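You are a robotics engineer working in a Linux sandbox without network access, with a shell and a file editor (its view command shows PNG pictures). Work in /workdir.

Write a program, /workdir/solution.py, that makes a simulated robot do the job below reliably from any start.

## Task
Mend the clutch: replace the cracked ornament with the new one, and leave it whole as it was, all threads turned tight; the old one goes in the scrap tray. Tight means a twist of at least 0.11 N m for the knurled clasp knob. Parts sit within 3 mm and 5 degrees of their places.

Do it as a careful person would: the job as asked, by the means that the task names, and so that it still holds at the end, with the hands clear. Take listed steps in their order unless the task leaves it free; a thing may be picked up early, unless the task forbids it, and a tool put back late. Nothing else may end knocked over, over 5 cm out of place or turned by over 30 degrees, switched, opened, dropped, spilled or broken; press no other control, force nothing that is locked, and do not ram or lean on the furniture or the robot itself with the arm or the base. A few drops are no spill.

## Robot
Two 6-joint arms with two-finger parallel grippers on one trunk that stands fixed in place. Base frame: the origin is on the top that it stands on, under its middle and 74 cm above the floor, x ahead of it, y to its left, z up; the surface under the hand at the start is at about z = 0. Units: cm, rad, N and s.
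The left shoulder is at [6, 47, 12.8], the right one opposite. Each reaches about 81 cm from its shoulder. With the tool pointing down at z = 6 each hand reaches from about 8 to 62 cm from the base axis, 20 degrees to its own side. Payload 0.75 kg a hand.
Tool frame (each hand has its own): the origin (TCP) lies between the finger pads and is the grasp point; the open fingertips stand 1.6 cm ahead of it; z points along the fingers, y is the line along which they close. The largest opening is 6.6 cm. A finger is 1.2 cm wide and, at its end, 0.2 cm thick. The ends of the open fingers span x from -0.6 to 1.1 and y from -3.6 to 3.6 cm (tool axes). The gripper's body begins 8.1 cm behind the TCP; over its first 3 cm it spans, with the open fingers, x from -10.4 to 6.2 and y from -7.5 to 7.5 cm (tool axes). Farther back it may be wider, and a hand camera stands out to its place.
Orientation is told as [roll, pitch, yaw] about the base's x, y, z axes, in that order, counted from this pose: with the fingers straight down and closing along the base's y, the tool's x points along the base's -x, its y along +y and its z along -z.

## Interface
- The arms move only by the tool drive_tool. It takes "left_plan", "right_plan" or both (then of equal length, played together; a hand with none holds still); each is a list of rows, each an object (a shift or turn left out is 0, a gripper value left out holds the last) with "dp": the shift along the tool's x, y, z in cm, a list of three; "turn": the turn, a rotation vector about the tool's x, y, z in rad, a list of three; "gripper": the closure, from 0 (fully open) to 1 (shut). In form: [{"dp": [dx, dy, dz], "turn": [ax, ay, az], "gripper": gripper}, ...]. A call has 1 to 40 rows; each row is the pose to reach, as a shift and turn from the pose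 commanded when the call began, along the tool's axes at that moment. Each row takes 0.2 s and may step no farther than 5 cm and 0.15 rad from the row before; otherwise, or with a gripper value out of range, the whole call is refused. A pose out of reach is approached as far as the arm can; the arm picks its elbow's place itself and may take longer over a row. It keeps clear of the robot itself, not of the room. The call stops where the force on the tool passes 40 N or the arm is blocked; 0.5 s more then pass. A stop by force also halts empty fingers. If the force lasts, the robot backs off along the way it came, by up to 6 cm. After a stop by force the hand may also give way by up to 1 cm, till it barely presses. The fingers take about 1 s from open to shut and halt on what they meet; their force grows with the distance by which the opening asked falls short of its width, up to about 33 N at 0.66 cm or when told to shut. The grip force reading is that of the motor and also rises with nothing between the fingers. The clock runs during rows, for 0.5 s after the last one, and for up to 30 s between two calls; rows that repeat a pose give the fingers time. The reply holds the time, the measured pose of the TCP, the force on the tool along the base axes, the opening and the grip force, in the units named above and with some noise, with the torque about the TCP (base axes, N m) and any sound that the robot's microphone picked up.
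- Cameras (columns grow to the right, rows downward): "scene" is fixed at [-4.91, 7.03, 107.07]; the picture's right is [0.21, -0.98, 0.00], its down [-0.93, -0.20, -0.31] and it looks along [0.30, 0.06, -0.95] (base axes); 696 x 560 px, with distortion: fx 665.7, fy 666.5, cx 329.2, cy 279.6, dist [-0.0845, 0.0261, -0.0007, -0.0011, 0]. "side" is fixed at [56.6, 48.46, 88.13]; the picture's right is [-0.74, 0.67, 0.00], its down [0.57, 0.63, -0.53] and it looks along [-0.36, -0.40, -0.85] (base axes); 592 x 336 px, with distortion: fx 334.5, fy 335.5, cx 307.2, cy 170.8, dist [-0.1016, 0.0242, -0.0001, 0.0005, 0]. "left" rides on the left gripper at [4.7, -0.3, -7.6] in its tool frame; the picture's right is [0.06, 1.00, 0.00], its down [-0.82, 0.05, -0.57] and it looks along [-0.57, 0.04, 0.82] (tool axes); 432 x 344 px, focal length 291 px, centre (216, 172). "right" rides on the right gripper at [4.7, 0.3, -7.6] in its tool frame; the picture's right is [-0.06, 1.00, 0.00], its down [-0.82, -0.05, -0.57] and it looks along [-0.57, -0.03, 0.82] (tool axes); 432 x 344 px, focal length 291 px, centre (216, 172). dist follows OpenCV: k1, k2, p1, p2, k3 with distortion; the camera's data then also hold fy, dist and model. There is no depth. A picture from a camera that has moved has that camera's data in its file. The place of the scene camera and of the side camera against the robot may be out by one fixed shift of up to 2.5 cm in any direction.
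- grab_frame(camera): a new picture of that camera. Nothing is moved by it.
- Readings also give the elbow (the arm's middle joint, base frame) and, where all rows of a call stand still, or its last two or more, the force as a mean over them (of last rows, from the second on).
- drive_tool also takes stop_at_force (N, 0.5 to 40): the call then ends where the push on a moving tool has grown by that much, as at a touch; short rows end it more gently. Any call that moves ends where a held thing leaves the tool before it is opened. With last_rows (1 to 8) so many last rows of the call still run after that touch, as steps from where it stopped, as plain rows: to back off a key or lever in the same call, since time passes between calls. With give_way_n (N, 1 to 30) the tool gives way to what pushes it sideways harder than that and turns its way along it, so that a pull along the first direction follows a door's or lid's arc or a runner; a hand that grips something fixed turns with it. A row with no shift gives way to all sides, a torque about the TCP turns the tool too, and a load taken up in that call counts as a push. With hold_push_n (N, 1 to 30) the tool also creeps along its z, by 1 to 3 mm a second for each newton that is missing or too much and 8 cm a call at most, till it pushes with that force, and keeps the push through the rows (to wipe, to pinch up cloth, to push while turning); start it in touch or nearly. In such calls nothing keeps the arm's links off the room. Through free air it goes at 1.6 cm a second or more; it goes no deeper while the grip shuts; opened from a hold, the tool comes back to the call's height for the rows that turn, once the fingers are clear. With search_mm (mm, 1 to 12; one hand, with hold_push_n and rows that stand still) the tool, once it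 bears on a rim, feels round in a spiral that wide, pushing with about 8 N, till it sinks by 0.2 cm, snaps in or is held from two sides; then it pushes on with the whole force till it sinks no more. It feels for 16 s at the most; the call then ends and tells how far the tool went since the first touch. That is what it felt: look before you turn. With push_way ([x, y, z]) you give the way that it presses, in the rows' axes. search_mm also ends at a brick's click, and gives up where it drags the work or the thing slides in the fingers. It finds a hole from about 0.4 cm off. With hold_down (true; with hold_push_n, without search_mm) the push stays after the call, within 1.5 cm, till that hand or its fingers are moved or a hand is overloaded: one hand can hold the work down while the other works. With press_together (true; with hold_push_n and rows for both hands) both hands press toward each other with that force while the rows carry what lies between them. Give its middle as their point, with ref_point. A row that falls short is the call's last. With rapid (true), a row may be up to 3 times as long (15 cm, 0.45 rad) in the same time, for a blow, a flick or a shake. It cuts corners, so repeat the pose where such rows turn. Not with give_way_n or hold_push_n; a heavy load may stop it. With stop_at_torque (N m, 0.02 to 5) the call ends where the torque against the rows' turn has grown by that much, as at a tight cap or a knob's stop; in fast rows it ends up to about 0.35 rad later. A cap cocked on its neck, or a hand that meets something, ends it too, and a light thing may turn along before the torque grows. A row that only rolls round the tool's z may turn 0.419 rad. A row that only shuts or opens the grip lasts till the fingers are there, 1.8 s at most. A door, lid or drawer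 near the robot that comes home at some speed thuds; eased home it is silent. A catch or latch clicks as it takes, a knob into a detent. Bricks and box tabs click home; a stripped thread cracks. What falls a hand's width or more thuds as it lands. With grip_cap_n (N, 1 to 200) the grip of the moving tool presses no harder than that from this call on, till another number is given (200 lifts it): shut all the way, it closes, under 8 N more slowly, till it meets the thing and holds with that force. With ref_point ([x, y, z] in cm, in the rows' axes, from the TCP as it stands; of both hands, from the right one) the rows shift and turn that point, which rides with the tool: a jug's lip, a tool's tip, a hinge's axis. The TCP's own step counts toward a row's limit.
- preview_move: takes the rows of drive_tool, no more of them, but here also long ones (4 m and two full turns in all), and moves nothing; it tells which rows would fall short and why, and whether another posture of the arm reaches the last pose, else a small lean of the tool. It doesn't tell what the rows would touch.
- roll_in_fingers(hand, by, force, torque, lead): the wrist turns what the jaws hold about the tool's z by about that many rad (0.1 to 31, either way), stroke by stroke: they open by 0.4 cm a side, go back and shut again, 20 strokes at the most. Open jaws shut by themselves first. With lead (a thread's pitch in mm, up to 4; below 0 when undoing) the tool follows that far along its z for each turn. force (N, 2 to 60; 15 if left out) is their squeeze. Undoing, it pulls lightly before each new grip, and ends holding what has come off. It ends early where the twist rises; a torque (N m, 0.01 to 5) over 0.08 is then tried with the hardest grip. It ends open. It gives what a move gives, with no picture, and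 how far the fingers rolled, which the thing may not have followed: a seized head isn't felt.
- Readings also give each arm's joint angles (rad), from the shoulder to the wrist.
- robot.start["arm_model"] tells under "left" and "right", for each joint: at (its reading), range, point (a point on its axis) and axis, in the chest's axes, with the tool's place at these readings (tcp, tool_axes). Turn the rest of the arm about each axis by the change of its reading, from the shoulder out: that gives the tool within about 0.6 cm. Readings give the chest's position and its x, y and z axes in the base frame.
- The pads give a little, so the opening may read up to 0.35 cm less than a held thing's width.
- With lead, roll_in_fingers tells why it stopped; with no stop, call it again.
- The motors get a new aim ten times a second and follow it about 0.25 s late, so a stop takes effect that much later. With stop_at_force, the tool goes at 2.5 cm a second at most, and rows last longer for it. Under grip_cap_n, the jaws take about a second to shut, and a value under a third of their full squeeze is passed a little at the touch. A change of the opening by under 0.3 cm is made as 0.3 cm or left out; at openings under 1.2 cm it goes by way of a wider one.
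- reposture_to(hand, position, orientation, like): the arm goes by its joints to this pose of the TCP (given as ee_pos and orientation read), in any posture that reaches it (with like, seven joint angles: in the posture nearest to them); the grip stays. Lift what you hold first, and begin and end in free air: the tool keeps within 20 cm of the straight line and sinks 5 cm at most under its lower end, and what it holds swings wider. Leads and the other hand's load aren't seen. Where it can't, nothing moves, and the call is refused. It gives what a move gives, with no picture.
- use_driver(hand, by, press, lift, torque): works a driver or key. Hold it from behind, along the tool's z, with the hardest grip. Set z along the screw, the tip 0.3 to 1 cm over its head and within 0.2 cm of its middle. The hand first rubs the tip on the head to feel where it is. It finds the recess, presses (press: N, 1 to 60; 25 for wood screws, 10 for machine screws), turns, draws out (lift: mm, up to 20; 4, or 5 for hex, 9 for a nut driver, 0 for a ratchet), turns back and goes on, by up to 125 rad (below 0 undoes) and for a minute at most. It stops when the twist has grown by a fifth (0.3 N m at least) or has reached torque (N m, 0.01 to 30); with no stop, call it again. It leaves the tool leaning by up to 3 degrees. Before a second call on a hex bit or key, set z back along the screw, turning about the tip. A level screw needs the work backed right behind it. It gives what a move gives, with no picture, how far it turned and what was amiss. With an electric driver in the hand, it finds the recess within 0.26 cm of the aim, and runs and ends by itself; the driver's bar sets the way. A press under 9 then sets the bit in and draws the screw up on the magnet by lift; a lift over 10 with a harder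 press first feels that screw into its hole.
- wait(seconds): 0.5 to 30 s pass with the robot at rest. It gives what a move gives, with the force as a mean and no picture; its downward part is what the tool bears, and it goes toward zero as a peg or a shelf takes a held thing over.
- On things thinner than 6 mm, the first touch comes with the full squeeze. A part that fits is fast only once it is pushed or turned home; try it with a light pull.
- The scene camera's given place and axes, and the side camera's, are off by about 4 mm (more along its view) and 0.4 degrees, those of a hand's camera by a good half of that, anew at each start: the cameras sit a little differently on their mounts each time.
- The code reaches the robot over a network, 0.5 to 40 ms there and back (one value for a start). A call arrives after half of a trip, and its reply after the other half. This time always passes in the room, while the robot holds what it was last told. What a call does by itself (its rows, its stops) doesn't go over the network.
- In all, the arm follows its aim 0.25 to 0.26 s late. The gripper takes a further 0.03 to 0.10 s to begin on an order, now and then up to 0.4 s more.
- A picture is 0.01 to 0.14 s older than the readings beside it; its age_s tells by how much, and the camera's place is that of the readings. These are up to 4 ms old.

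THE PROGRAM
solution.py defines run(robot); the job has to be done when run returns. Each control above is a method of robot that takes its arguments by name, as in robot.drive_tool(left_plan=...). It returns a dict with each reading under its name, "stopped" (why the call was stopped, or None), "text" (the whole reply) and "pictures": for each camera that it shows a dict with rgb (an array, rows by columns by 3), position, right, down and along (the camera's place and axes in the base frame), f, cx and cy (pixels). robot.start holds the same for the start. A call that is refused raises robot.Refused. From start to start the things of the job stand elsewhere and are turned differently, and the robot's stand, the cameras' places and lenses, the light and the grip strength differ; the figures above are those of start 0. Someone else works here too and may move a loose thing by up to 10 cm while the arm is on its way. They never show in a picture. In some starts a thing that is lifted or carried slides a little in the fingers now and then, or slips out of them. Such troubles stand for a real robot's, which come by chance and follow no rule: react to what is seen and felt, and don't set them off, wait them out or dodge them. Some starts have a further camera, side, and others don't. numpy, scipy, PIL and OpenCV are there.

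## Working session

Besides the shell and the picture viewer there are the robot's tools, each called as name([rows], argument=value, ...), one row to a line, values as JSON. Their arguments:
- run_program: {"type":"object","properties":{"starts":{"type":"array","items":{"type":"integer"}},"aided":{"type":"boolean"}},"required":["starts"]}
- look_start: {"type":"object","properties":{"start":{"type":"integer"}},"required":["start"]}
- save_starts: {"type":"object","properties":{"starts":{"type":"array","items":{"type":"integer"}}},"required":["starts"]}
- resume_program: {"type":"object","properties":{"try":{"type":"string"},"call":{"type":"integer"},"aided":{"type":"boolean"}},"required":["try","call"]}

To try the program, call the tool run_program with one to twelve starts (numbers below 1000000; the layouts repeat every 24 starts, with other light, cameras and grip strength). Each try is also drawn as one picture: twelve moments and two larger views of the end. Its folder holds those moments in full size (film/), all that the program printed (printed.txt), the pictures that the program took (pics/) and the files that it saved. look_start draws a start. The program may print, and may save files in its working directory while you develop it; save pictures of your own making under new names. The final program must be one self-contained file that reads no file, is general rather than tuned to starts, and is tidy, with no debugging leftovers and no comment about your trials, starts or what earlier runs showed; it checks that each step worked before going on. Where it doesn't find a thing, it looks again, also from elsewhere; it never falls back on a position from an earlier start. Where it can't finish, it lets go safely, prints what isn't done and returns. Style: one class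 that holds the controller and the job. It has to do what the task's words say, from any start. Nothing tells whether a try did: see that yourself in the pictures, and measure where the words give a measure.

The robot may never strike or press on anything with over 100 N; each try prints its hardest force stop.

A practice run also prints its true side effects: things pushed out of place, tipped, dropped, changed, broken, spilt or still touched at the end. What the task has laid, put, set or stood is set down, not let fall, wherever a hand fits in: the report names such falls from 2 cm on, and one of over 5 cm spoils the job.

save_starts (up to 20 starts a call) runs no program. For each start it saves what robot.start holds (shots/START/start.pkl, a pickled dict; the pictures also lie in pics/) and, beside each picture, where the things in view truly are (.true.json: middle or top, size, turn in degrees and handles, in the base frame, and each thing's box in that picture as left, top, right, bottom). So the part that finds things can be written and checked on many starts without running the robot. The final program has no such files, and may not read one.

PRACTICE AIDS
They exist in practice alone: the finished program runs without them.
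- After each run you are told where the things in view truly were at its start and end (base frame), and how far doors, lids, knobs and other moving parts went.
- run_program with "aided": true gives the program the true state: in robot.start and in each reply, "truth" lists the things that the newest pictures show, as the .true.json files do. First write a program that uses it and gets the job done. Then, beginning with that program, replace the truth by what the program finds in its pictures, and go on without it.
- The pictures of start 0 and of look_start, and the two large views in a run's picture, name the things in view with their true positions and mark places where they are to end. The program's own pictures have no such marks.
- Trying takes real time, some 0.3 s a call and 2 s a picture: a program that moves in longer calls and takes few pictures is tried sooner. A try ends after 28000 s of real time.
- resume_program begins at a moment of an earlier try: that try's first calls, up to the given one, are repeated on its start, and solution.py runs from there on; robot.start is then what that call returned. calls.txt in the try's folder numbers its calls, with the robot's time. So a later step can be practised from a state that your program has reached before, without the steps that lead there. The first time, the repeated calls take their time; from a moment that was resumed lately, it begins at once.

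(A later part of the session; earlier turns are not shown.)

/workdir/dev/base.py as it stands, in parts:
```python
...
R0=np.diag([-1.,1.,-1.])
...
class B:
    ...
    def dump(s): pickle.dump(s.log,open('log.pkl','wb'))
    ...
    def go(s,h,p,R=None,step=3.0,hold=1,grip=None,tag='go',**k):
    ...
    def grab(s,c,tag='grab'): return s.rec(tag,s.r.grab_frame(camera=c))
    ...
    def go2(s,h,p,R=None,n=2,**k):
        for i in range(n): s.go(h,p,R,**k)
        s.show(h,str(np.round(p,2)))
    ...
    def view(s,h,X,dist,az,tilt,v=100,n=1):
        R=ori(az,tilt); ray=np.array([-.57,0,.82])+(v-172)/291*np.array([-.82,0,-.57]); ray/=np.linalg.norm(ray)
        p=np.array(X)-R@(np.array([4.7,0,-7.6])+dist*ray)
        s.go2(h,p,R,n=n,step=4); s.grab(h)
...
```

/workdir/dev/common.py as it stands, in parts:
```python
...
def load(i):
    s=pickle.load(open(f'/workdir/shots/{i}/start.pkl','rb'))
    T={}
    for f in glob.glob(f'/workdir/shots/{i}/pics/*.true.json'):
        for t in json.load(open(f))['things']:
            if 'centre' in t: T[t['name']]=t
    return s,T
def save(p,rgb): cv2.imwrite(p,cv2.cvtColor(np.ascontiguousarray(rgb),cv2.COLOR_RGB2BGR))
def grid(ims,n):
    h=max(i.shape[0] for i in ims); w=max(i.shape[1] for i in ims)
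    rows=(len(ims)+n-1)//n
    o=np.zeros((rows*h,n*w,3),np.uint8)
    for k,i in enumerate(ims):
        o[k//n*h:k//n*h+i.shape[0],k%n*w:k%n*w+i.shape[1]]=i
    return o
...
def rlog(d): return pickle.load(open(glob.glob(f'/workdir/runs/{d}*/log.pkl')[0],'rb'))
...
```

View /workdir/dev/h.png

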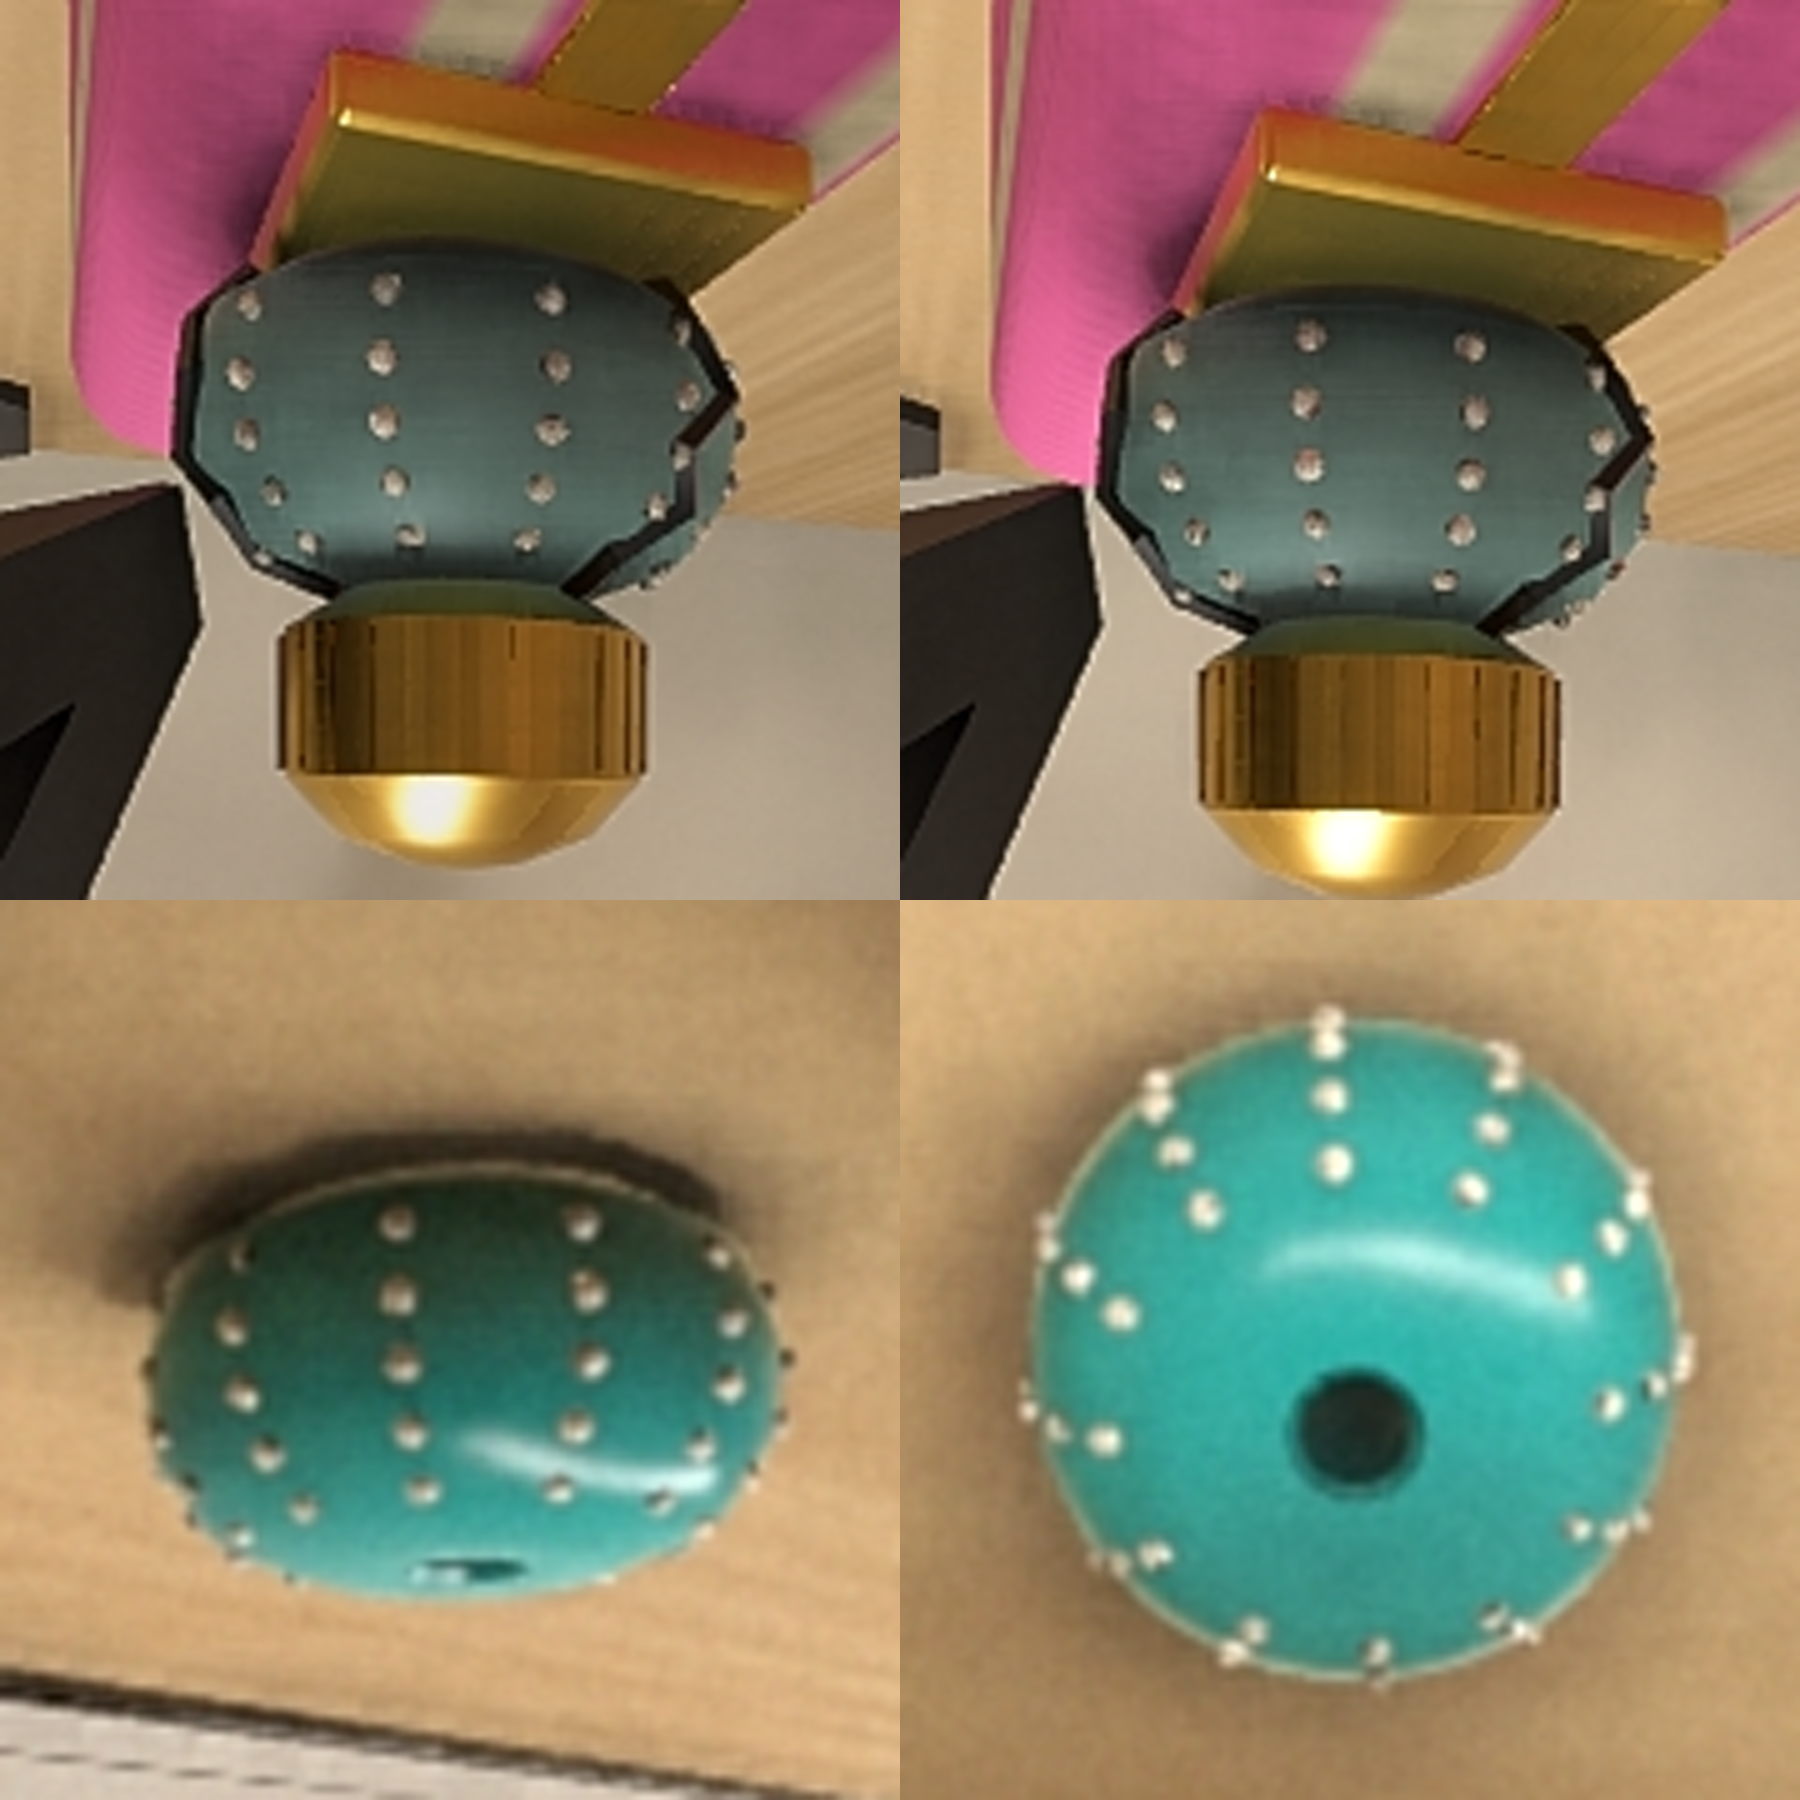

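```bash
cd /workdir; cat dev/base.py > solution.py; cat >> solution.py <<'E'
def run(robot):
    b=B(robot)
    T={t['name']:t for t in robot.start['truth'] if 'centre' in t}
    k=np.array(T['cracked ornament']['centre'])+[0,0,1]
    S={'left':np.array([6,47.]),'right':np.array([6,-47.])}
    for h in S: b.go(h,[32,S[h][1]*0.8,28],R0,step=4)
    for h in S:
        d=k[:2]-S[h]; az=np.arctan2(d[1],d[0]); r=np.hypot(*d); print(h,r,az)
        if r>57: continue
        e=np.array([np.cos(az),np.sin(az),0])
        for a,tilt,dist,v in [(az/2,0.35,22,80),(0,0.3,22,90),(az*.6,0.6,20,100),(az,0.6,18,120),(az,0.3,18,110),(az,0.0,12.5,100),(az/2,0.0,12.5,100),(0,0.0,12.5,100),(-az/3,0,12.5,100),(az*1.5,0,12.5,100),(az,0,12.5,100),(0,0,12.5,100)]:
            b.view(h,k,dist,a,tilt,v)
        for d in ([-3,0,19],[-5,0,19],[0,3,19],[0,-3,19]):
            b.go2(h,np.r_[k[:2],0]+d,R0,n=1); b.grab(h)
        b.go(h,[32,S[h][1]*0.8,28],R0,step=4)
    b.dump()
E
```

```text
(no output)
```

run_program(starts=[0,16,21,10], aided=true)

```text
start 0: the program ran to its end; ended at 33 s after 35 calls; force stops 0; side effects: none; picture: runs/008_start0/film.png
truly, at the start (base frame, cm): ornament middle [36.8, -8.2, 1.0], turned -28.0 degrees; knurled clasp knob middle [19.0, 10.0, 15.1], turned -90.0 degrees; cracked ornament middle [19.0, 10.0, 13.1], turned -90.0 degrees; scrap tray top [30.2, 29.9, 0.4], turned -72.0 degrees; scrap tray middle [30.2, 29.9, 1.3], turned -72.0 degrees; box clutch middle [19.0, 10.0, 8.0], turned -90.0 degrees; leaflet middle [61.6, 14.7, 13.3], turned -95.0 degrees; ribbon reel middle [65.8, 55.0, 1.3], turned -40.0 degrees
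truly, at the end (base frame, cm): ornament middle [36.8, -8.2, 1.0], turned -28.0 degrees; knurled clasp knob middle [19.0, 10.0, 15.1], turned -90.0 degrees; cracked ornament middle [19.0, 10.0, 13.1], turned -90.0 degrees; scrap tray top [30.2, 29.9, 0.4], turned -72.0 degrees; scrap tray middle [30.2, 29.9, 1.3], turned -72.0 degrees; box clutch middle [19.0, 10.0, 8.0], turned -90.0 degrees; repair ticket middle [55.4, -23.0, 3.1], turned -90.0 degrees; leaflet middle [61.6, 14.7, 13.3], turned -95.0 degrees
left 39.21734310225516 -1.2329181385546182
[13.85 13.65 26.07] t 4.6 [13.62, 13.84, 25.94] [0.025, -0.351, -0.619] F [-0.6, 5.1, -3.0] M [0.01, 0.06, -0.08] open 6.6 0.1 None []
[12.73 10.   25.97] t 6.3 [12.81, 9.88, 25.99] [-0.005, -0.305, -0.006] F [-0.4, 6.5, -3.7] M [-0.08, -0.07, -0.11] open 6.6 0.2 None []
[12.89 15.57 21.87] t 8.5 [12.81, 15.37, 21.76] [-0.005, -0.597, -0.724] F [-0.2, -6.0, 2.3] M [0.06, 0.07, 0.14] open 6.6 0.0 None []
[16.59 16.86 19.74] t 10.0 [16.47, 16.76, 19.79] [-0.002, -0.601, -1.242] F [0.0, -4.3, 2.9] M [0.11, 0.02, 0.04] open 6.6 0.1 None []
[17.4  14.55 22.02] t 11.3 [17.49, 14.99, 21.82] [-0.002, -0.302, -1.237] F [-1.8, 4.6, -2.8] M [-0.1, 0.03, -0.08] open 6.6 0.0 None []
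[19.08  9.77 18.18] t 12.7 [19.22, 9.74, 18.36] [0.002, 0.004, -1.232] F [-2.2, 6.8, -1.7] M [-0.13, -0.02, -0.04] open 6.6 0.1 None []
[19.2   9.86 18.18] t 14.4 [19.22, 9.5, 18.18] [0.0, -0.003, -0.612] F [0.9, 0.5, 0.1] M [-0.06, -0.09, -0.08] open 6.6 0.0 None []
[19.24 10.   18.18] t 16.1 [19.09, 9.83, 17.81] [0.01, 0.004, -0.014] F [1.5, -4.4, -0.4] M [-0.08, -0.1, -0.08] open 6.6 0.1 None []
[19.22 10.1  18.18] t 17.7 [19.2, 10.1, 18.18] [0.002, -0.002, 0.415] F [0.8, -3.4, -0.8] M [-0.12, 0.01, -0.06] open 6.6 0.0 None []
[18.93  9.77 18.18] t 22.0 [19.02, 10.02, 18.25] [-0.001, -0.005, -1.838] F [-0.6, -0.5, -2.2] M [-0.03, -0.07, 0.06] open 6.6 0.0 None []
[19.08  9.77 18.18] t 23.8 [19.09, 9.89, 18.48] [0.0, -0.009, -1.239] F [-2.0, 5.6, -2.5] M [-0.05, -0.07, -0.06] open 6.6 0.0 None []
[19.24 10.   18.18] t 26.5 [19.09, 9.92, 18.34] [0.0, 0.0, -0.005] F [-0.5, 3.5, -0.4] M [0.12, 0.0, -0.09] open 6.6 0.1 None []
[16. 10. 19.] t 27.6 [16.24, 9.68, 18.44] [0.007, 0.002, 0.002] F [2.8, -7.5, 0.6] M [-0.08, 0.02, -0.08] open 6.6 0.1 None []
[14. 10. 19.] t 28.6 [13.97, 10.17, 19.1] [0.002, -0.005, 0.002] F [1.5, -7.2, 1.6] M [0.07, 0.07, -0.06] open 6.6 0.1 None []
[19. 13. 19.] t 29.7 [18.84, 12.78, 19.02] [0.0, 0.005, 0.002] F [1.3, -5.5, 1.3] M [-0.04, -0.06, 0.12] open 6.6 0.1 None []
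[19.  7. 19.] t 30.8 [18.95, 7.57, 19.18] [-0.004, 0.0, 0.002] F [-1.5, 6.4, -2.6] M [-0.1, 0.02, -0.08] open 6.6 0.0 None []
right 58.463663928973865 1.3465615756858005

start 16: the program ran to its end; ended at 67 s after 68 calls; force stops 0; side effects: none; picture: runs/008_start16/film.png
truly, at the start (base frame, cm): ornament middle [33.0, -17.1, 1.0], turned -160.0 degrees; knurled clasp knob middle [29.0, 0.0, 15.1], turned -90.0 degrees; cracked ornament middle [29.0, 0.0, 13.1], turned -90.0 degrees; scrap tray top [22.0, 22.8, 0.4], turned -79.0 degrees; box clutch middle [29.0, 0.0, 8.0], turned -90.0 degrees; scrap tray middle [22.0, 22.8, 1.3], turned -79.0 degrees; leaflet middle [58.2, 1.6, 13.3], turned -71.0 degrees
truly, at the end (base frame, cm): ornament middle [33.0, -17.1, 1.0], turned -160.0 degrees; knurled clasp knob middle [29.0, 0.0, 15.1], turned -90.0 degrees; cracked ornament middle [29.0, 0.0, 13.1], turned -90.0 degrees; scrap tray top [22.0, 22.8, 0.4], turned -79.0 degrees; scrap tray middle [22.0, 22.8, 1.3], turned -79.0 degrees; repair ticket middle [65.4, -33.0, 3.1], turned -90.0 degrees; box clutch middle [29.0, 0.0, 8.0], turned -90.0 degrees
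] [0.0, -0.004, 0.0] F [5.4, -12.5, 3.9] M [0.07, 0.11, -0.07] open 6.6 0.0 None []
[29.  3. 19.] t 31.5 [29.01, 3.05, 19.05] [-0.002, 0.002, 0.007] F [5.9, -11.7, 1.6] M [0.03, 0.0, 0.05] open 6.6 0.0 None []
[29. -3. 19.] t 32.7 [29.06, -2.43, 19.91] [-0.017, -0.005, -0.004] F [-2.3, 5.5, -1.3] M [-0.01, 0.04, -0.06] open 6.6 0.0 None []
right 52.32590180780452 1.115695518226702
[23.64 -3.34 26.07] t 38.4 [23.65, -3.56, 25.73] [-0.019, -0.344, 0.558] F [-1.5, -6.1, -2.6] M [-0.06, 0.09, -0.04] open 6.6 0.1 None []
[22.73  0.   25.97] t 40.2 [22.94, 0.02, 26.04] [-0.004, -0.304, 0.007] F [-0.8, -12.1, -6.3] M [0.04, 0.06, 0.09] open 6.6 0.1 None []
[22.52 -5.13 21.87] t 42.1 [22.13, -4.7, 21.36] [0.001, -0.599, 0.665] F [0.6, 7.1, 0.8] M [-0.02, 0.12, -0.07] open 6.6 0.1 None []
[25.81 -6.53 19.74] t 43.6 [26.09, -6.59, 19.85] [-0.002, -0.604, 1.122] F [3.1, 7.0, 1.3] M [-0.17, 0.06, 0.02] open 6.6 0.0 None []
[26.88 -4.33 22.02] t 45.0 [26.95, -4.84, 22.21] [0.002, -0.303, 1.108] F [-2.9, -7.2, -4.1] M [0.07, -0.03, 0.03] open 6.6 0.1 None []
[29.11  0.22 18.18] t 46.3 [29.27, 0.47, 18.37] [0.0, 0.0, 1.113] F [-5.8, -12.5, -4.4] M [0.05, -0.07, -0.04] open 6.6 0.0 None []
[29.2   0.13 18.18] t 48.1 [29.18, 0.39, 17.15] [-0.007, 0.014, 0.572] F [6.7, 13.3, 3.3] M [-0.1, -0.02, 0.07] open 6.6 0.0 None []
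[29.24  0.   18.18] t 49.8 [29.04, 0.1, 18.23] [0.0, 0.002, 0.004] F [6.1, 11.0, 3.1] M [-0.02, 0.08, 0.09] open 6.6 0.1 None []
[29.22 -0.09 18.18] t 51.2 [29.1, -0.04, 18.19] [0.0, -0.004, -0.375] F [6.5, 13.1, 3.6] M [0.0, 0.06, 0.08] open 6.6 0.1 None []
[28.98  0.24 18.18] t 55.1 [29.0, -0.09, 18.88] [-0.002, -0.005, 1.665] F [-4.4, -8.7, -2.9] M [0.07, -0.06, -0.08] open 6.6 0.0 None []
[29.11  0.22 18.18] t 56.9 [29.21, 0.26, 18.74] [-0.002, -0.019, 1.124] F [-1.6, -4.1, -0.3] M [-0.13, 0.01, 0.06] open 6.6 0.0 None []
[29.24  0.   18.18] t 59.4 [29.07, 0.17, 17.96] [-0.004, 0.005, 0.004] F [-1.5, -3.7, -1.2] M [0.08, 0.01, 0.05] open 6.6 0.2 None []
[26.  0. 19.] t 60.6 [26.28, 0.05, 17.98] [-0.014, 0.007, -0.009] F [5.2, 13.4, 3.4] M [-0.04, 0.09, 0.09] open 6.6 0.1 None []
[24.  0. 19.] t 61.5 [23.92, 0.07, 19.0] [-0.005, 0.0, 0.003] F [5.6, 12.0, 2.5] M [-0.04, 0.1, 0.09] open 6.6 0.0 None []
[29.  3. 19.] t 62.5 [28.47, 2.61, 19.78] [0.011, -0.003, -0.007] F [-3.7, -4.9, -0.4] M [0.0, -0.05, -0.06] open 6.6 0.1 None []
[29. -3. 19.] t 63.8 [29.14, -2.81, 18.24] [-0.007, 0.007, 0.0] F [5.7, 12.1, 2.2] M [-0.03, 0.06, -0.04] open 6.6 0.0 None []

start 21: the program ran to its end; ended at 66 s after 68 calls; force stops 0; side effects: none; picture: runs/008_start21/film.png
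truly, at the start (base frame, cm): ornament middle [22.1, -19.7, 1.0], turned -97.0 degrees; knurled clasp knob middle [29.0, 0.0, 15.1], turned -90.0 degrees; cracked ornament middle [29.0, 0.0, 13.1], turned -90.0 degrees; scrap tray top [39.4, 22.3, 0.4], turned -101.0 degrees; box clutch middle [29.0, 0.0, 8.0], turned -90.0 degrees; scrap tray middle [39.4, 22.3, 1.3], turned -101.0 degrees; leaflet middle [61.3, 6.3, 13.3], turned -79.0 degrees
truly, at the end (base frame, cm): ornament middle [22.1, -19.7, 1.0], turned -97.0 degrees; knurled clasp knob middle [29.0, 0.0, 15.1], turned -90.0 degrees; cracked ornament middle [29.0, 0.0, 13.1], turned -90.0 degrees; scrap tray top [39.4, 22.3, 0.4], turned -101.0 degrees; scrap tray middle [39.4, 22.3, 1.3], turned -101.0 degrees; repair ticket middle [65.4, -33.0, 3.1], turned -90.0 degrees; box clutch middle [29.0, 0.0, 8.0], turned -90.0 degrees
05, -0.002] F [5.3, -13.2, 2.3] M [0.02, 0.03, -0.1] open 6.59 0.1 None []
[29.  3. 19.] t 31.2 [28.89, 3.01, 18.96] [-0.002, 0.009, 0.01] F [5.1, -11.8, 3.4] M [0.08, -0.05, 0.1] open 6.59 0.0 None []
[29. -3. 19.] t 32.4 [29.04, -2.29, 19.88] [-0.012, -0.007, -0.002] F [-3.4, 7.5, -2.5] M [-0.1, 0.0, -0.12] open 6.59 0.0 None []
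right 52.32590180780452 1.115695518226702
[23.64 -3.34 26.07] t 38.0 [23.54, -3.65, 25.8] [-0.016, -0.347, 0.562] F [-1.8, -8.0, -4.0] M [0.0, 0.11, 0.06] open 6.59 0.0 None []
[22.73  0.   25.97] t 39.7 [23.07, 0.14, 26.0] [0.002, -0.304, 0.003] F [-2.3, -11.9, -6.5] M [0.08, 0.01, 0.14] open 6.59 0.0 None []
[22.52 -5.13 21.87] t 41.6 [22.23, -4.69, 21.59] [-0.002, -0.595, 0.668] F [1.2, 7.3, 1.0] M [-0.01, 0.12, -0.1] open 6.59 0.0 None []
[25.81 -6.53 19.74] t 43.2 [25.99, -6.63, 19.84] [0.0, -0.604, 1.119] F [1.7, 6.0, 2.4] M [-0.15, 0.04, -0.05] open 6.59 0.0 None []
[26.88 -4.33 22.02] t 44.5 [26.97, -4.86, 22.3] [0.002, -0.305, 1.114] F [-4.2, -7.6, -2.8] M [0.03, -0.03, 0.01] open 6.59 0.1 None []
[29.11  0.22 18.18] t 45.8 [29.18, 0.53, 18.19] [0.0, 0.0, 1.113] F [-6.8, -14.1, -5.5] M [0.08, 0.02, 0.08] open 6.59 0.1 None []
[29.2   0.13 18.18] t 47.5 [29.08, 0.45, 17.23] [-0.009, 0.014, 0.564] F [7.0, 14.2, 3.4] M [-0.04, 0.04, 0.1] open 6.59 0.0 None []
[29.24  0.   18.18] t 49.3 [29.07, -0.11, 18.1] [-0.01, 0.004, 0.007] F [-2.1, -2.9, -3.3] M [0.04, -0.02, 0.09] open 6.59 0.0 None []
[29.22 -0.09 18.18] t 50.6 [29.37, -0.0, 18.32] [0.012, -0.002, -0.377] F [5.7, 9.6, 1.4] M [0.11, 0.03, 0.08] open 6.59 0.0 None []
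[28.98  0.24 18.18] t 54.5 [29.08, -0.08, 18.64] [0.0, -0.005, 1.656] F [-1.1, -1.0, -2.0] M [-0.08, -0.03, -0.09] open 6.59 0.1 None []
[29.11  0.22 18.18] t 56.3 [29.12, 0.23, 18.64] [-0.004, -0.011, 1.128] F [0.1, -1.4, 0.4] M [-0.06, 0.08, 0.11] open 6.59 0.0 None []
[29.24  0.   18.18] t 58.8 [28.94, 0.17, 18.1] [-0.002, 0.004, 0.007] F [-3.0, -7.5, -1.9] M [0.12, -0.01, 0.09] open 6.59 0.0 None []
[26.  0. 19.] t 59.9 [26.28, 0.09, 18.12] [-0.014, 0.007, -0.003] F [6.1, 13.7, 3.2] M [-0.08, 0.03, 0.05] open 6.59 0.0 None []
[24.  0. 19.] t 60.8 [24.16, 0.16, 19.05] [0.0, 0.0, -0.004] F [4.7, 13.3, 3.9] M [-0.06, 0.06, 0.05] open 6.59 0.0 None []
[29.  3. 19.] t 61.9 [28.25, 2.6, 20.0] [0.011, -0.007, -0.005] F [-2.4, -4.5, -1.3] M [0.02, 0.01, -0.08] open 6.59 0.2 None []
[29. -3. 19.] t 63.2 [29.1, -3.0, 18.08] [-0.005, 0.005, -0.004] F [5.5, 11.6, 2.6] M [-0.13, -0.01, -0.04] open 6.59 0.0 None []

start 10: the program ran to its end; ended at 32 s after 35 calls; force stops 0; side effects: none; picture: runs/008_start10/film.png
truly, at the start (base frame, cm): ornament middle [43.3, 0.7, 1.0], turned -177.0 degrees; knurled clasp knob middle [29.0, 10.0, 15.1], turned -90.0 degrees; cracked ornament middle [29.0, 10.0, 13.1], turned -90.0 degrees; scrap tray top [24.4, 36.5, 0.4], turned -84.0 degrees; box clutch middle [29.0, 10.0, 8.0], turned -90.0 degrees; scrap tray middle [24.4, 36.5, 1.3], turned -84.0 degrees; leaflet middle [63.1, 21.6, 13.3], turned -79.0 degrees
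truly, at the end (base frame, cm): ornament middle [43.3, 0.7, 1.0], turned -177.0 degrees; knurled clasp knob middle [29.0, 10.0, 15.1], turned -90.0 degrees; cracked ornament middle [29.0, 10.0, 13.1], turned -90.0 degrees; scrap tray top [24.4, 36.5, 0.4], turned -84.0 degrees; scrap tray middle [24.4, 36.5, 1.3], turned -84.0 degrees; box clutch middle [29.0, 10.0, 8.0], turned -90.0 degrees; leaflet middle [63.1, 21.6, 13.3], turned -79.0 degrees
left 43.56604182158393 -1.0146300966744437
[23.48 13.07 26.07] t 4.8 [23.39, 13.57, 25.98] [0.017, -0.354, -0.524] F [-2.0, 6.0, -2.4] M [0.09, 0.1, -0.09] open 6.6 0.1 None []
[22.73 10.   25.97] t 6.6 [22.81, 9.87, 25.99] [-0.005, -0.304, 0.007] F [-0.8, 5.7, -3.8] M [-0.07, -0.01, -0.11] open 6.6 0.2 None []
[22.22 14.73 21.87] t 8.6 [22.02, 14.26, 21.8] [0.0, -0.595, -0.604] F [0.2, -5.3, 1.2] M [0.06, 0.11, 0.13] open 6.6 0.2 None []
[25.16 16.17 19.74] t 10.1 [25.22, 16.2, 19.66] [0.0, -0.597, -1.021] F [1.2, -4.3, 1.4] M [0.12, 0.08, 0.06] open 6.6 0.0 None []
[26.45 14.1  22.02] t 11.5 [26.36, 14.41, 22.08] [0.002, -0.305, -1.018] F [-2.3, 4.8, -2.7] M [-0.08, 0.01, -0.08] open 6.6 0.0 None []
[29.13  9.8  18.18] t 12.9 [29.13, 9.76, 18.22] [-0.002, 0.002, -1.014] F [-4.1, 6.7, -2.1] M [-0.04, -0.1, -0.09] open 6.6 0.1 None []
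[29.21  9.88 18.18] t 14.4 [29.24, 9.66, 18.2] [-0.002, -0.003, -0.512] F [0.4, -1.7, 1.2] M [0.1, 0.08, -0.11] open 6.6 0.1 None []
[29.24 10.   18.18] t 16.0 [29.28, 9.88, 17.96] [0.004, 0.002, -0.005] F [3.3, -5.5, 2.3] M [0.07, 0.1, -0.1] open 6.6 0.1 None []
[29.23 10.08 18.18] t 17.4 [29.28, 10.06, 17.9] [0.005, 0.0, 0.338] F [4.6, -7.2, 1.5] M [0.05, 0.08, -0.07] open 6.6 0.1 None []
[29.01  9.76 18.18] t 21.1 [29.25, 10.11, 18.07] [-0.003, 0.005, -1.494] F [3.3, -4.5, 0.3] M [0.08, 0.06, 0.06] open 6.6 0.0 None []
[29.13  9.8  18.18] t 22.7 [28.97, 9.88, 18.1] [0.002, 0.004, -1.033] F [0.9, 0.2, -2.3] M [0.05, 0.12, -0.1] open 6.6 0.0 None []
[29.24 10.   18.18] t 25.1 [28.97, 9.82, 18.16] [0.002, 0.0, -0.005] F [0.3, 0.1, -1.8] M [0.02, 0.1, -0.06] open 6.6 0.0 None []
[26. 10. 19.] t 26.2 [26.57, 10.07, 19.32] [-0.011, -0.003, 0.01] F [2.7, -4.5, 0.8] M [-0.12, 0.03, -0.1] open 6.6 0.0 None []
[24. 10. 19.] t 27.2 [23.84, 9.84, 18.99] [0.0, -0.002, -0.002] F [3.4, -6.7, 1.0] M [-0.06, 0.05, -0.08] open 6.6 0.0 None []
[29. 13. 19.] t 28.5 [28.81, 12.88, 18.96] [0.0, -0.002, 0.007] F [5.5, -5.7, 2.3] M [0.1, -0.03, 0.15] open 6.6 0.0 None []
[29.  7. 19.] t 29.7 [28.8, 7.4, 19.45] [-0.001, -0.003, -0.005] F [-4.0, 8.3, -3.7] M [-0.1, -0.01, -0.07] open 6.6 0.2 None []
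right 61.465437442517235 1.1872688108379048
```

```bash
ls /workdir/runs
```

```text
003_start0
004_start0
005_start0
006_start0
007_start0
008_start0
008_start10
008_start16
008_start21
```

```bash
cd /workdir/dev; cat > geo.py <<'E'
from common import *
from scipy.spatial.transform import Rotation as Rot
from scipy.ndimage import map_coordinates
from scipy.optimize import least_squares
G0=dict(a=8.45,b=2.4,zt=11.6,r=0.6,px=2.3,py=1.6,pz=12.1,w=0.33,wz=0.08,s1=-1.05,s2=-0.45,s3=1.35,s4=1.95)
def model(g,eye):
    """points, tangents, direction to pink, group"""
    out=[]
    def line(p,q,n,pink,grp):
        p,q=np.array(p,float),np.array(q,float); t=(np.arange(n)+.5)/n
        out.append((p+t[:,None]*(q-p),np.tile((q-p)/np.linalg.norm(q-p),(n,1)),np.tile(np.array(pink,float),(n,1)),np.full(n,grp)))
    a,b,zt,r,px,py,pz=[g[k] for k in 'a b zt r px py pz'.split()]
    for s in (-1,1):
        for y,d,k in ((g['s1'],-1,1),(g['s3'],-1,3),(g['s4'],1,4)): line([s*2.9,y,zt],[s*7.5,y,zt],12,[0,d,0],k)
        line([s*2.9,g['w'],zt+g['wz']*(eye[1]<g['w'])],[s*7.5,g['w'],zt+g['wz']*(eye[1]<g['w'])],12,[0,1,0],5)
        z=pz if s*eye[1]<py else zt
        line([-px+.2,s*py,z],[px-.2,s*py,z],14,[0,s,0],6+(z==zt))
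        z=pz if s*eye[0]<px else zt
        line([s*px,-1.5,z],[s*px,-1.15,z],2,[s,0,0],8+(z==zt)); line([s*px,.5,z],[s*px,1.2,z],4,[s,0,0],8+(z==zt))
    # silhouette of the rounded top edges
    for ax,h,o in ((1,b,a),(0,a,b)):
        for s in (-1,1):
            if s*eye[ax]>h-0.3: continue
            c=np.array([s*(h-r),zt-r]); d=np.array([eye[ax],eye[2]])-c; L=np.linalg.norm(d); d/=L
            n=d*r/L+s*np.array([d[1],-d[0]])*np.sqrt(1-(r/L)**2); q=c+r*n
            pink=np.zeros(3); pink[ax]=-n[0]; pink[2]=-n[1]
            if ax==1: line([-7.6,q[0],q[1]],[7.6,q[0],q[1]],30,pink,10+(s>0))
            else:
                line([q[0],-1.8,q[1]],[q[0],-1.2,q[1]],4,pink,12); line([q[0],.5,q[1]],[q[0],1.2,q[1]],4,pink,12)
    return [np.concatenate(x) for x in zip(*out)]
def pr(P,c,R,f=291.3):
    X=(P-c)@R; return X[:,:2]/X[:,2:]*f+[215.5,171.5]
def pinkness(rgb):
    x=rgb.astype(np.float32); return x[...,2]-x[...,1]
def hidden(P,eye):
    h=np.zeros(len(P),bool)
    for c,s in (([0,0,13.1],[2.15,2.15,1.45]),([0,0,15],[1.6,1.6,1.4])):
        A=(P-c)/s; D=(eye-c)/s-A; t=np.clip(-(A*D).sum(1)/(D*D).sum(1),0,1)
        h|=np.linalg.norm(A+t[:,None]*D,axis=1)<1
    return h
def find(im,dark,g,c,R,w):
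    P,T,D,grp=model(g,c); u=pr(P,c,R); t=pr(P+T*.01,c,R)-u; n=np.c_[-t[:,1],t[:,0]]; n/=np.linalg.norm(n,axis=1)[:,None]
    n*=np.sign(((pr(P+D*.01,c,R)-u)*n).sum(1))[:,None]
    s=np.arange(-w-1,w+1.01,.5); S=u[:,None]+s[None,:,None]*n[:,None]
    v=map_coordinates(im,[S[...,1],S[...,0]],order=1,mode='nearest'); gr=v[:,2:]-v[:,:-2]
    k=gr[:,1:-1].argmax(1)+1; i=np.arange(len(k)); m=gr[i,k]; den=gr[i,k-1]+gr[i,k+1]-2*m
    off=s[k+1]+np.clip(.25*(gr[i,k-1]-gr[i,k+1])/np.minimum(den,-1e-6),-.5,.5)
    q=u+off[:,None]*n
    ok=(m>8)&(u>3).all(1)&(u<[428,340]).all(1)&~hidden(P,c)&(map_coordinates(dark,[q[:,1],q[:,0]],order=0)==0)&(abs(off)<w)
    return q,n,ok,grp
def upd(c,R,x):
    Q=Rot.from_rotvec(x[3:]).as_matrix(); o=np.array([0,0,12.]); return Q@(c-o)+o+x[:3],Q@R
def coarse(im,c,R,g):
    best=None
    X,Y=np.meshgrid(np.arange(-9.5,9.6,.2),np.arange(-3.2,3.3,.1)); X=X.ravel();Y=Y.ravel()
    lab=np.where((abs(X)<8.4)&(abs(Y)<2.4)&~((Y>g['s1'])&(Y<g['w']))&~((Y>g['s3'])&(Y<g['s4']))&~((abs(X)<2.3)&(abs(Y)<1.6)),1.,-1.)
    P=np.c_[X,Y,X*0+11.6]; I=np.clip(im/30,-1,1)
    for yaw in np.arange(-.12,.121,.03):
        c1,R1=upd(c,R,np.r_[0,0,0,0,0,yaw]); u=np.round(pr(P,c1,R1)).astype(int); ok=(abs(u-[216,172])<400).all(1); u=u[ok]
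        lo=u.min(0); T=np.zeros((u.max(0)-lo+1)[::-1],np.float32); np.add.at(T,(u[:,1]-lo[1],u[:,0]-lo[0]),lab[ok])
        W=50; Ip=cv2.copyMakeBorder(I,500,500,500,500,0)[500+lo[1]-W:500+lo[1]+W+T.shape[0],500+lo[0]-W:500+lo[0]+W+T.shape[1]]
        r=cv2.matchTemplate(Ip,T,cv2.TM_CCORR); _,m,_,l=cv2.minMaxLoc(r)
        if best is None or m>best[0]: best=(m,c1,R1,np.array(l)-W)
    m,c1,R1,d=best; u=pr(np.array([[0,0,11.6]]),c1,R1)[0]+d; ray=R1@np.r_[(u-[215.5,171.5])/291.3,1]; hit=c1+ray*(11.6-c1[2])/ray[2]
    return c1-[hit[0],hit[1],0],R1
def prep(p):
    im=cv2.GaussianBlur(pinkness(p['rgb']),(0,0),.7); dark=cv2.dilate((cv2.GaussianBlur(p['rgb'],(0,0),1).max(2)<85).astype(np.uint8),np.ones((7,7)))
    return im,dark
def track(im,dark,g,c,R,ws=(9,6,4,3,2)):
    c0,R0=c,R; x=np.zeros(6)
    for w in ws:
        c,R=upd(c0,R0,x); q,n,ok,grp=find(im,dark,g,c,R,w); P=model(g,c)[0][ok]
        def f(x): return np.r_[((pr(P,*upd(c0,R0,x))-q[ok])*n[ok]).sum(1),x[3:]/.1,x[:3]/3]
        s=least_squares(f,x,loss='cauchy',f_scale=w/4); x=s.x
    return (*upd(c0,R0,x),s.fun[:-6],grp[ok],q[ok])
def initial(p,T):
    C=Rot.from_euler('z',T['yaw'],degrees=True).as_matrix(); o=np.r_[T['centre'][:2],0]
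    return C.T@(p['position']-o),C.T@np.c_[p['right'],p['down'],p['along']]
def draw(p,g,c,R,q,s=3):
    im=cv2.resize(p['rgb'],None,fx=s,fy=s,interpolation=cv2.INTER_CUBIC)
    for u in pr(model(g,c)[0],c,R): cv2.circle(im,tuple(np.round((u+.5)*s-.5).astype(int)),1,(0,0,255),-1)
    for u in q: cv2.circle(im,tuple(np.round((u+.5)*s-.5).astype(int)),1,(0,255,0),-1)
    return im
E
cat > fitgeo.py <<'E'
from geo import *
V=[]
for d in ('008_start0','008_start16','008_start21','008_start10'):
    L=rlog(d); T=load(int(d[9:]))[1]['box clutch']; last=None
    for t,r in L:
        if t!='grab': last=r; continue
        for cam,p in r['pictures'].items():
            im,dark=prep(p); c0,R0=initial(p,T); c,R=coarse(im,c0,R0,G0); c,R,res,grp,q=track(im,dark,G0,c,R)
            V.append(dict(run=d,cam=cam,p=p,im=im,dark=dark,c=c,R=R,c0=c0,R0=R0,T=T,read={k:v for k,v in last.items() if k.startswith(cam)},q=q,n=len(res),rms=np.median(abs(res))))
print([(v['n'],round(v['rms'],2)) for v in V])
pickle.dump(V,open('V.pkl','wb'))
save('h.png',grid([draw(v['p'],G0,v['c'],v['R'],v['q'],2)[:400] for v in V[:8]],2))
E
python3 fitgeo.py
```

```text
[(129, np.float64(0.18)), (138, np.float64(0.3)), (109, np.float64(0.17)), (81, np.float64(0.21)), (100, np.float64(0.22)), (114, np.float64(0.34)), (111, np.float64(0.46)), (105, np.float64(0.29)), (123, np.float64(0.34)), (87, np.float64(0.35)), (113, np.float64(0.29)), (110, np.float64(0.29)), (81, np.float64(0.18)), (111, np.float64(0.24)), (102, np.float64(0.19)), (127, np.float64(0.27)), (125, np.float64(0.17)), (135, np.float64(0.25)), (97, np.float64(0.13)), (84, np.float64(0.18)), (113, np.float64(0.23)), (110, np.float64(0.33)), (94, np.float64(0.22)), (125, np.float64(0.27)), (108, np.float64(0.32)), (95, np.float64(0.3)), (116, np.float64(0.3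)), (119, np.float64(0.24)), (78, np.float64(0.19)), (78, np.float64(0.22)), (115, np.float64(0.3)), (115, np.float64(0.28)), (120, np.float64(0.25)), (134, np.float64(0.25)), (79, np.float64(0.11)), (83, np.float64(0.19)), (96, np.float64(0.21)), (93, np.float64(0.27)), (97, np.float64(0.19)), (111, np.float64(0.27)), (110, np.float64(0.31)), (99, np.float64(0.45)), (77, np.float64(0.25)), (109, np.float64(0.23)), (77, np.float64(0.28)), (92, np.float64(0.26)), (131, np.float64(0.23)), (104, np.float64(0.3)), (136, np.float64(0.23)), (137, np.float64(0.25)), (104, np.float64(0.11)), (96, np.float64(0.14)), (113, np.float64(0.25)), (114, np.float64(0.31)), (112, np.float64(0.26)), (119, np.float64(0.36)), (124, np.float64(0.29)), (108, np.float64(0.28)), (103, np.float64(0.41)), (114, np.float64(0.31)), (77, np.float64(0.29)), (90, np.float64(0.24)), (123, np.float64(0.28)), (140, np.float64(0.32)), (134, np.float64(0.16)), (137, np.float64(0.3)), (111, np.float64(0.13)), (93, np.float64(0.19)), (107, np.float64(0.23)), (105, np.float64(0.41)), (111, np.float64(0.23)), (114, np.float64(0.29)), (115, np.float64(0.32)), (105, np.float64(0.31)), (91, np.float64(0.38)), (114, np.float64(0.29)), (81, np.float64(0.31)), (91, np.float64(0.32)), (129, np.float64(0.28)), (116, np.float64(0.28)), (135, np.float64(0.22)), (140, np.float64(0.24)), (99, np.float64(0.13)), (98, np.float64(0.13)), (108, np.float64(0.24)), (90, np.float64(0.41)), (122, np.float64(0.28)), (112, np.float64(0.28)), (109, np.float64(0.3)), (94, np.float64(0.3)), (94, np.float64(0.39)), (104, np.float64(0.27)), (90, np.float64(0.25)), (101, np.float64(0.24)), (129, np.float64(0.3)), (115, np.float64(0.28))]
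```

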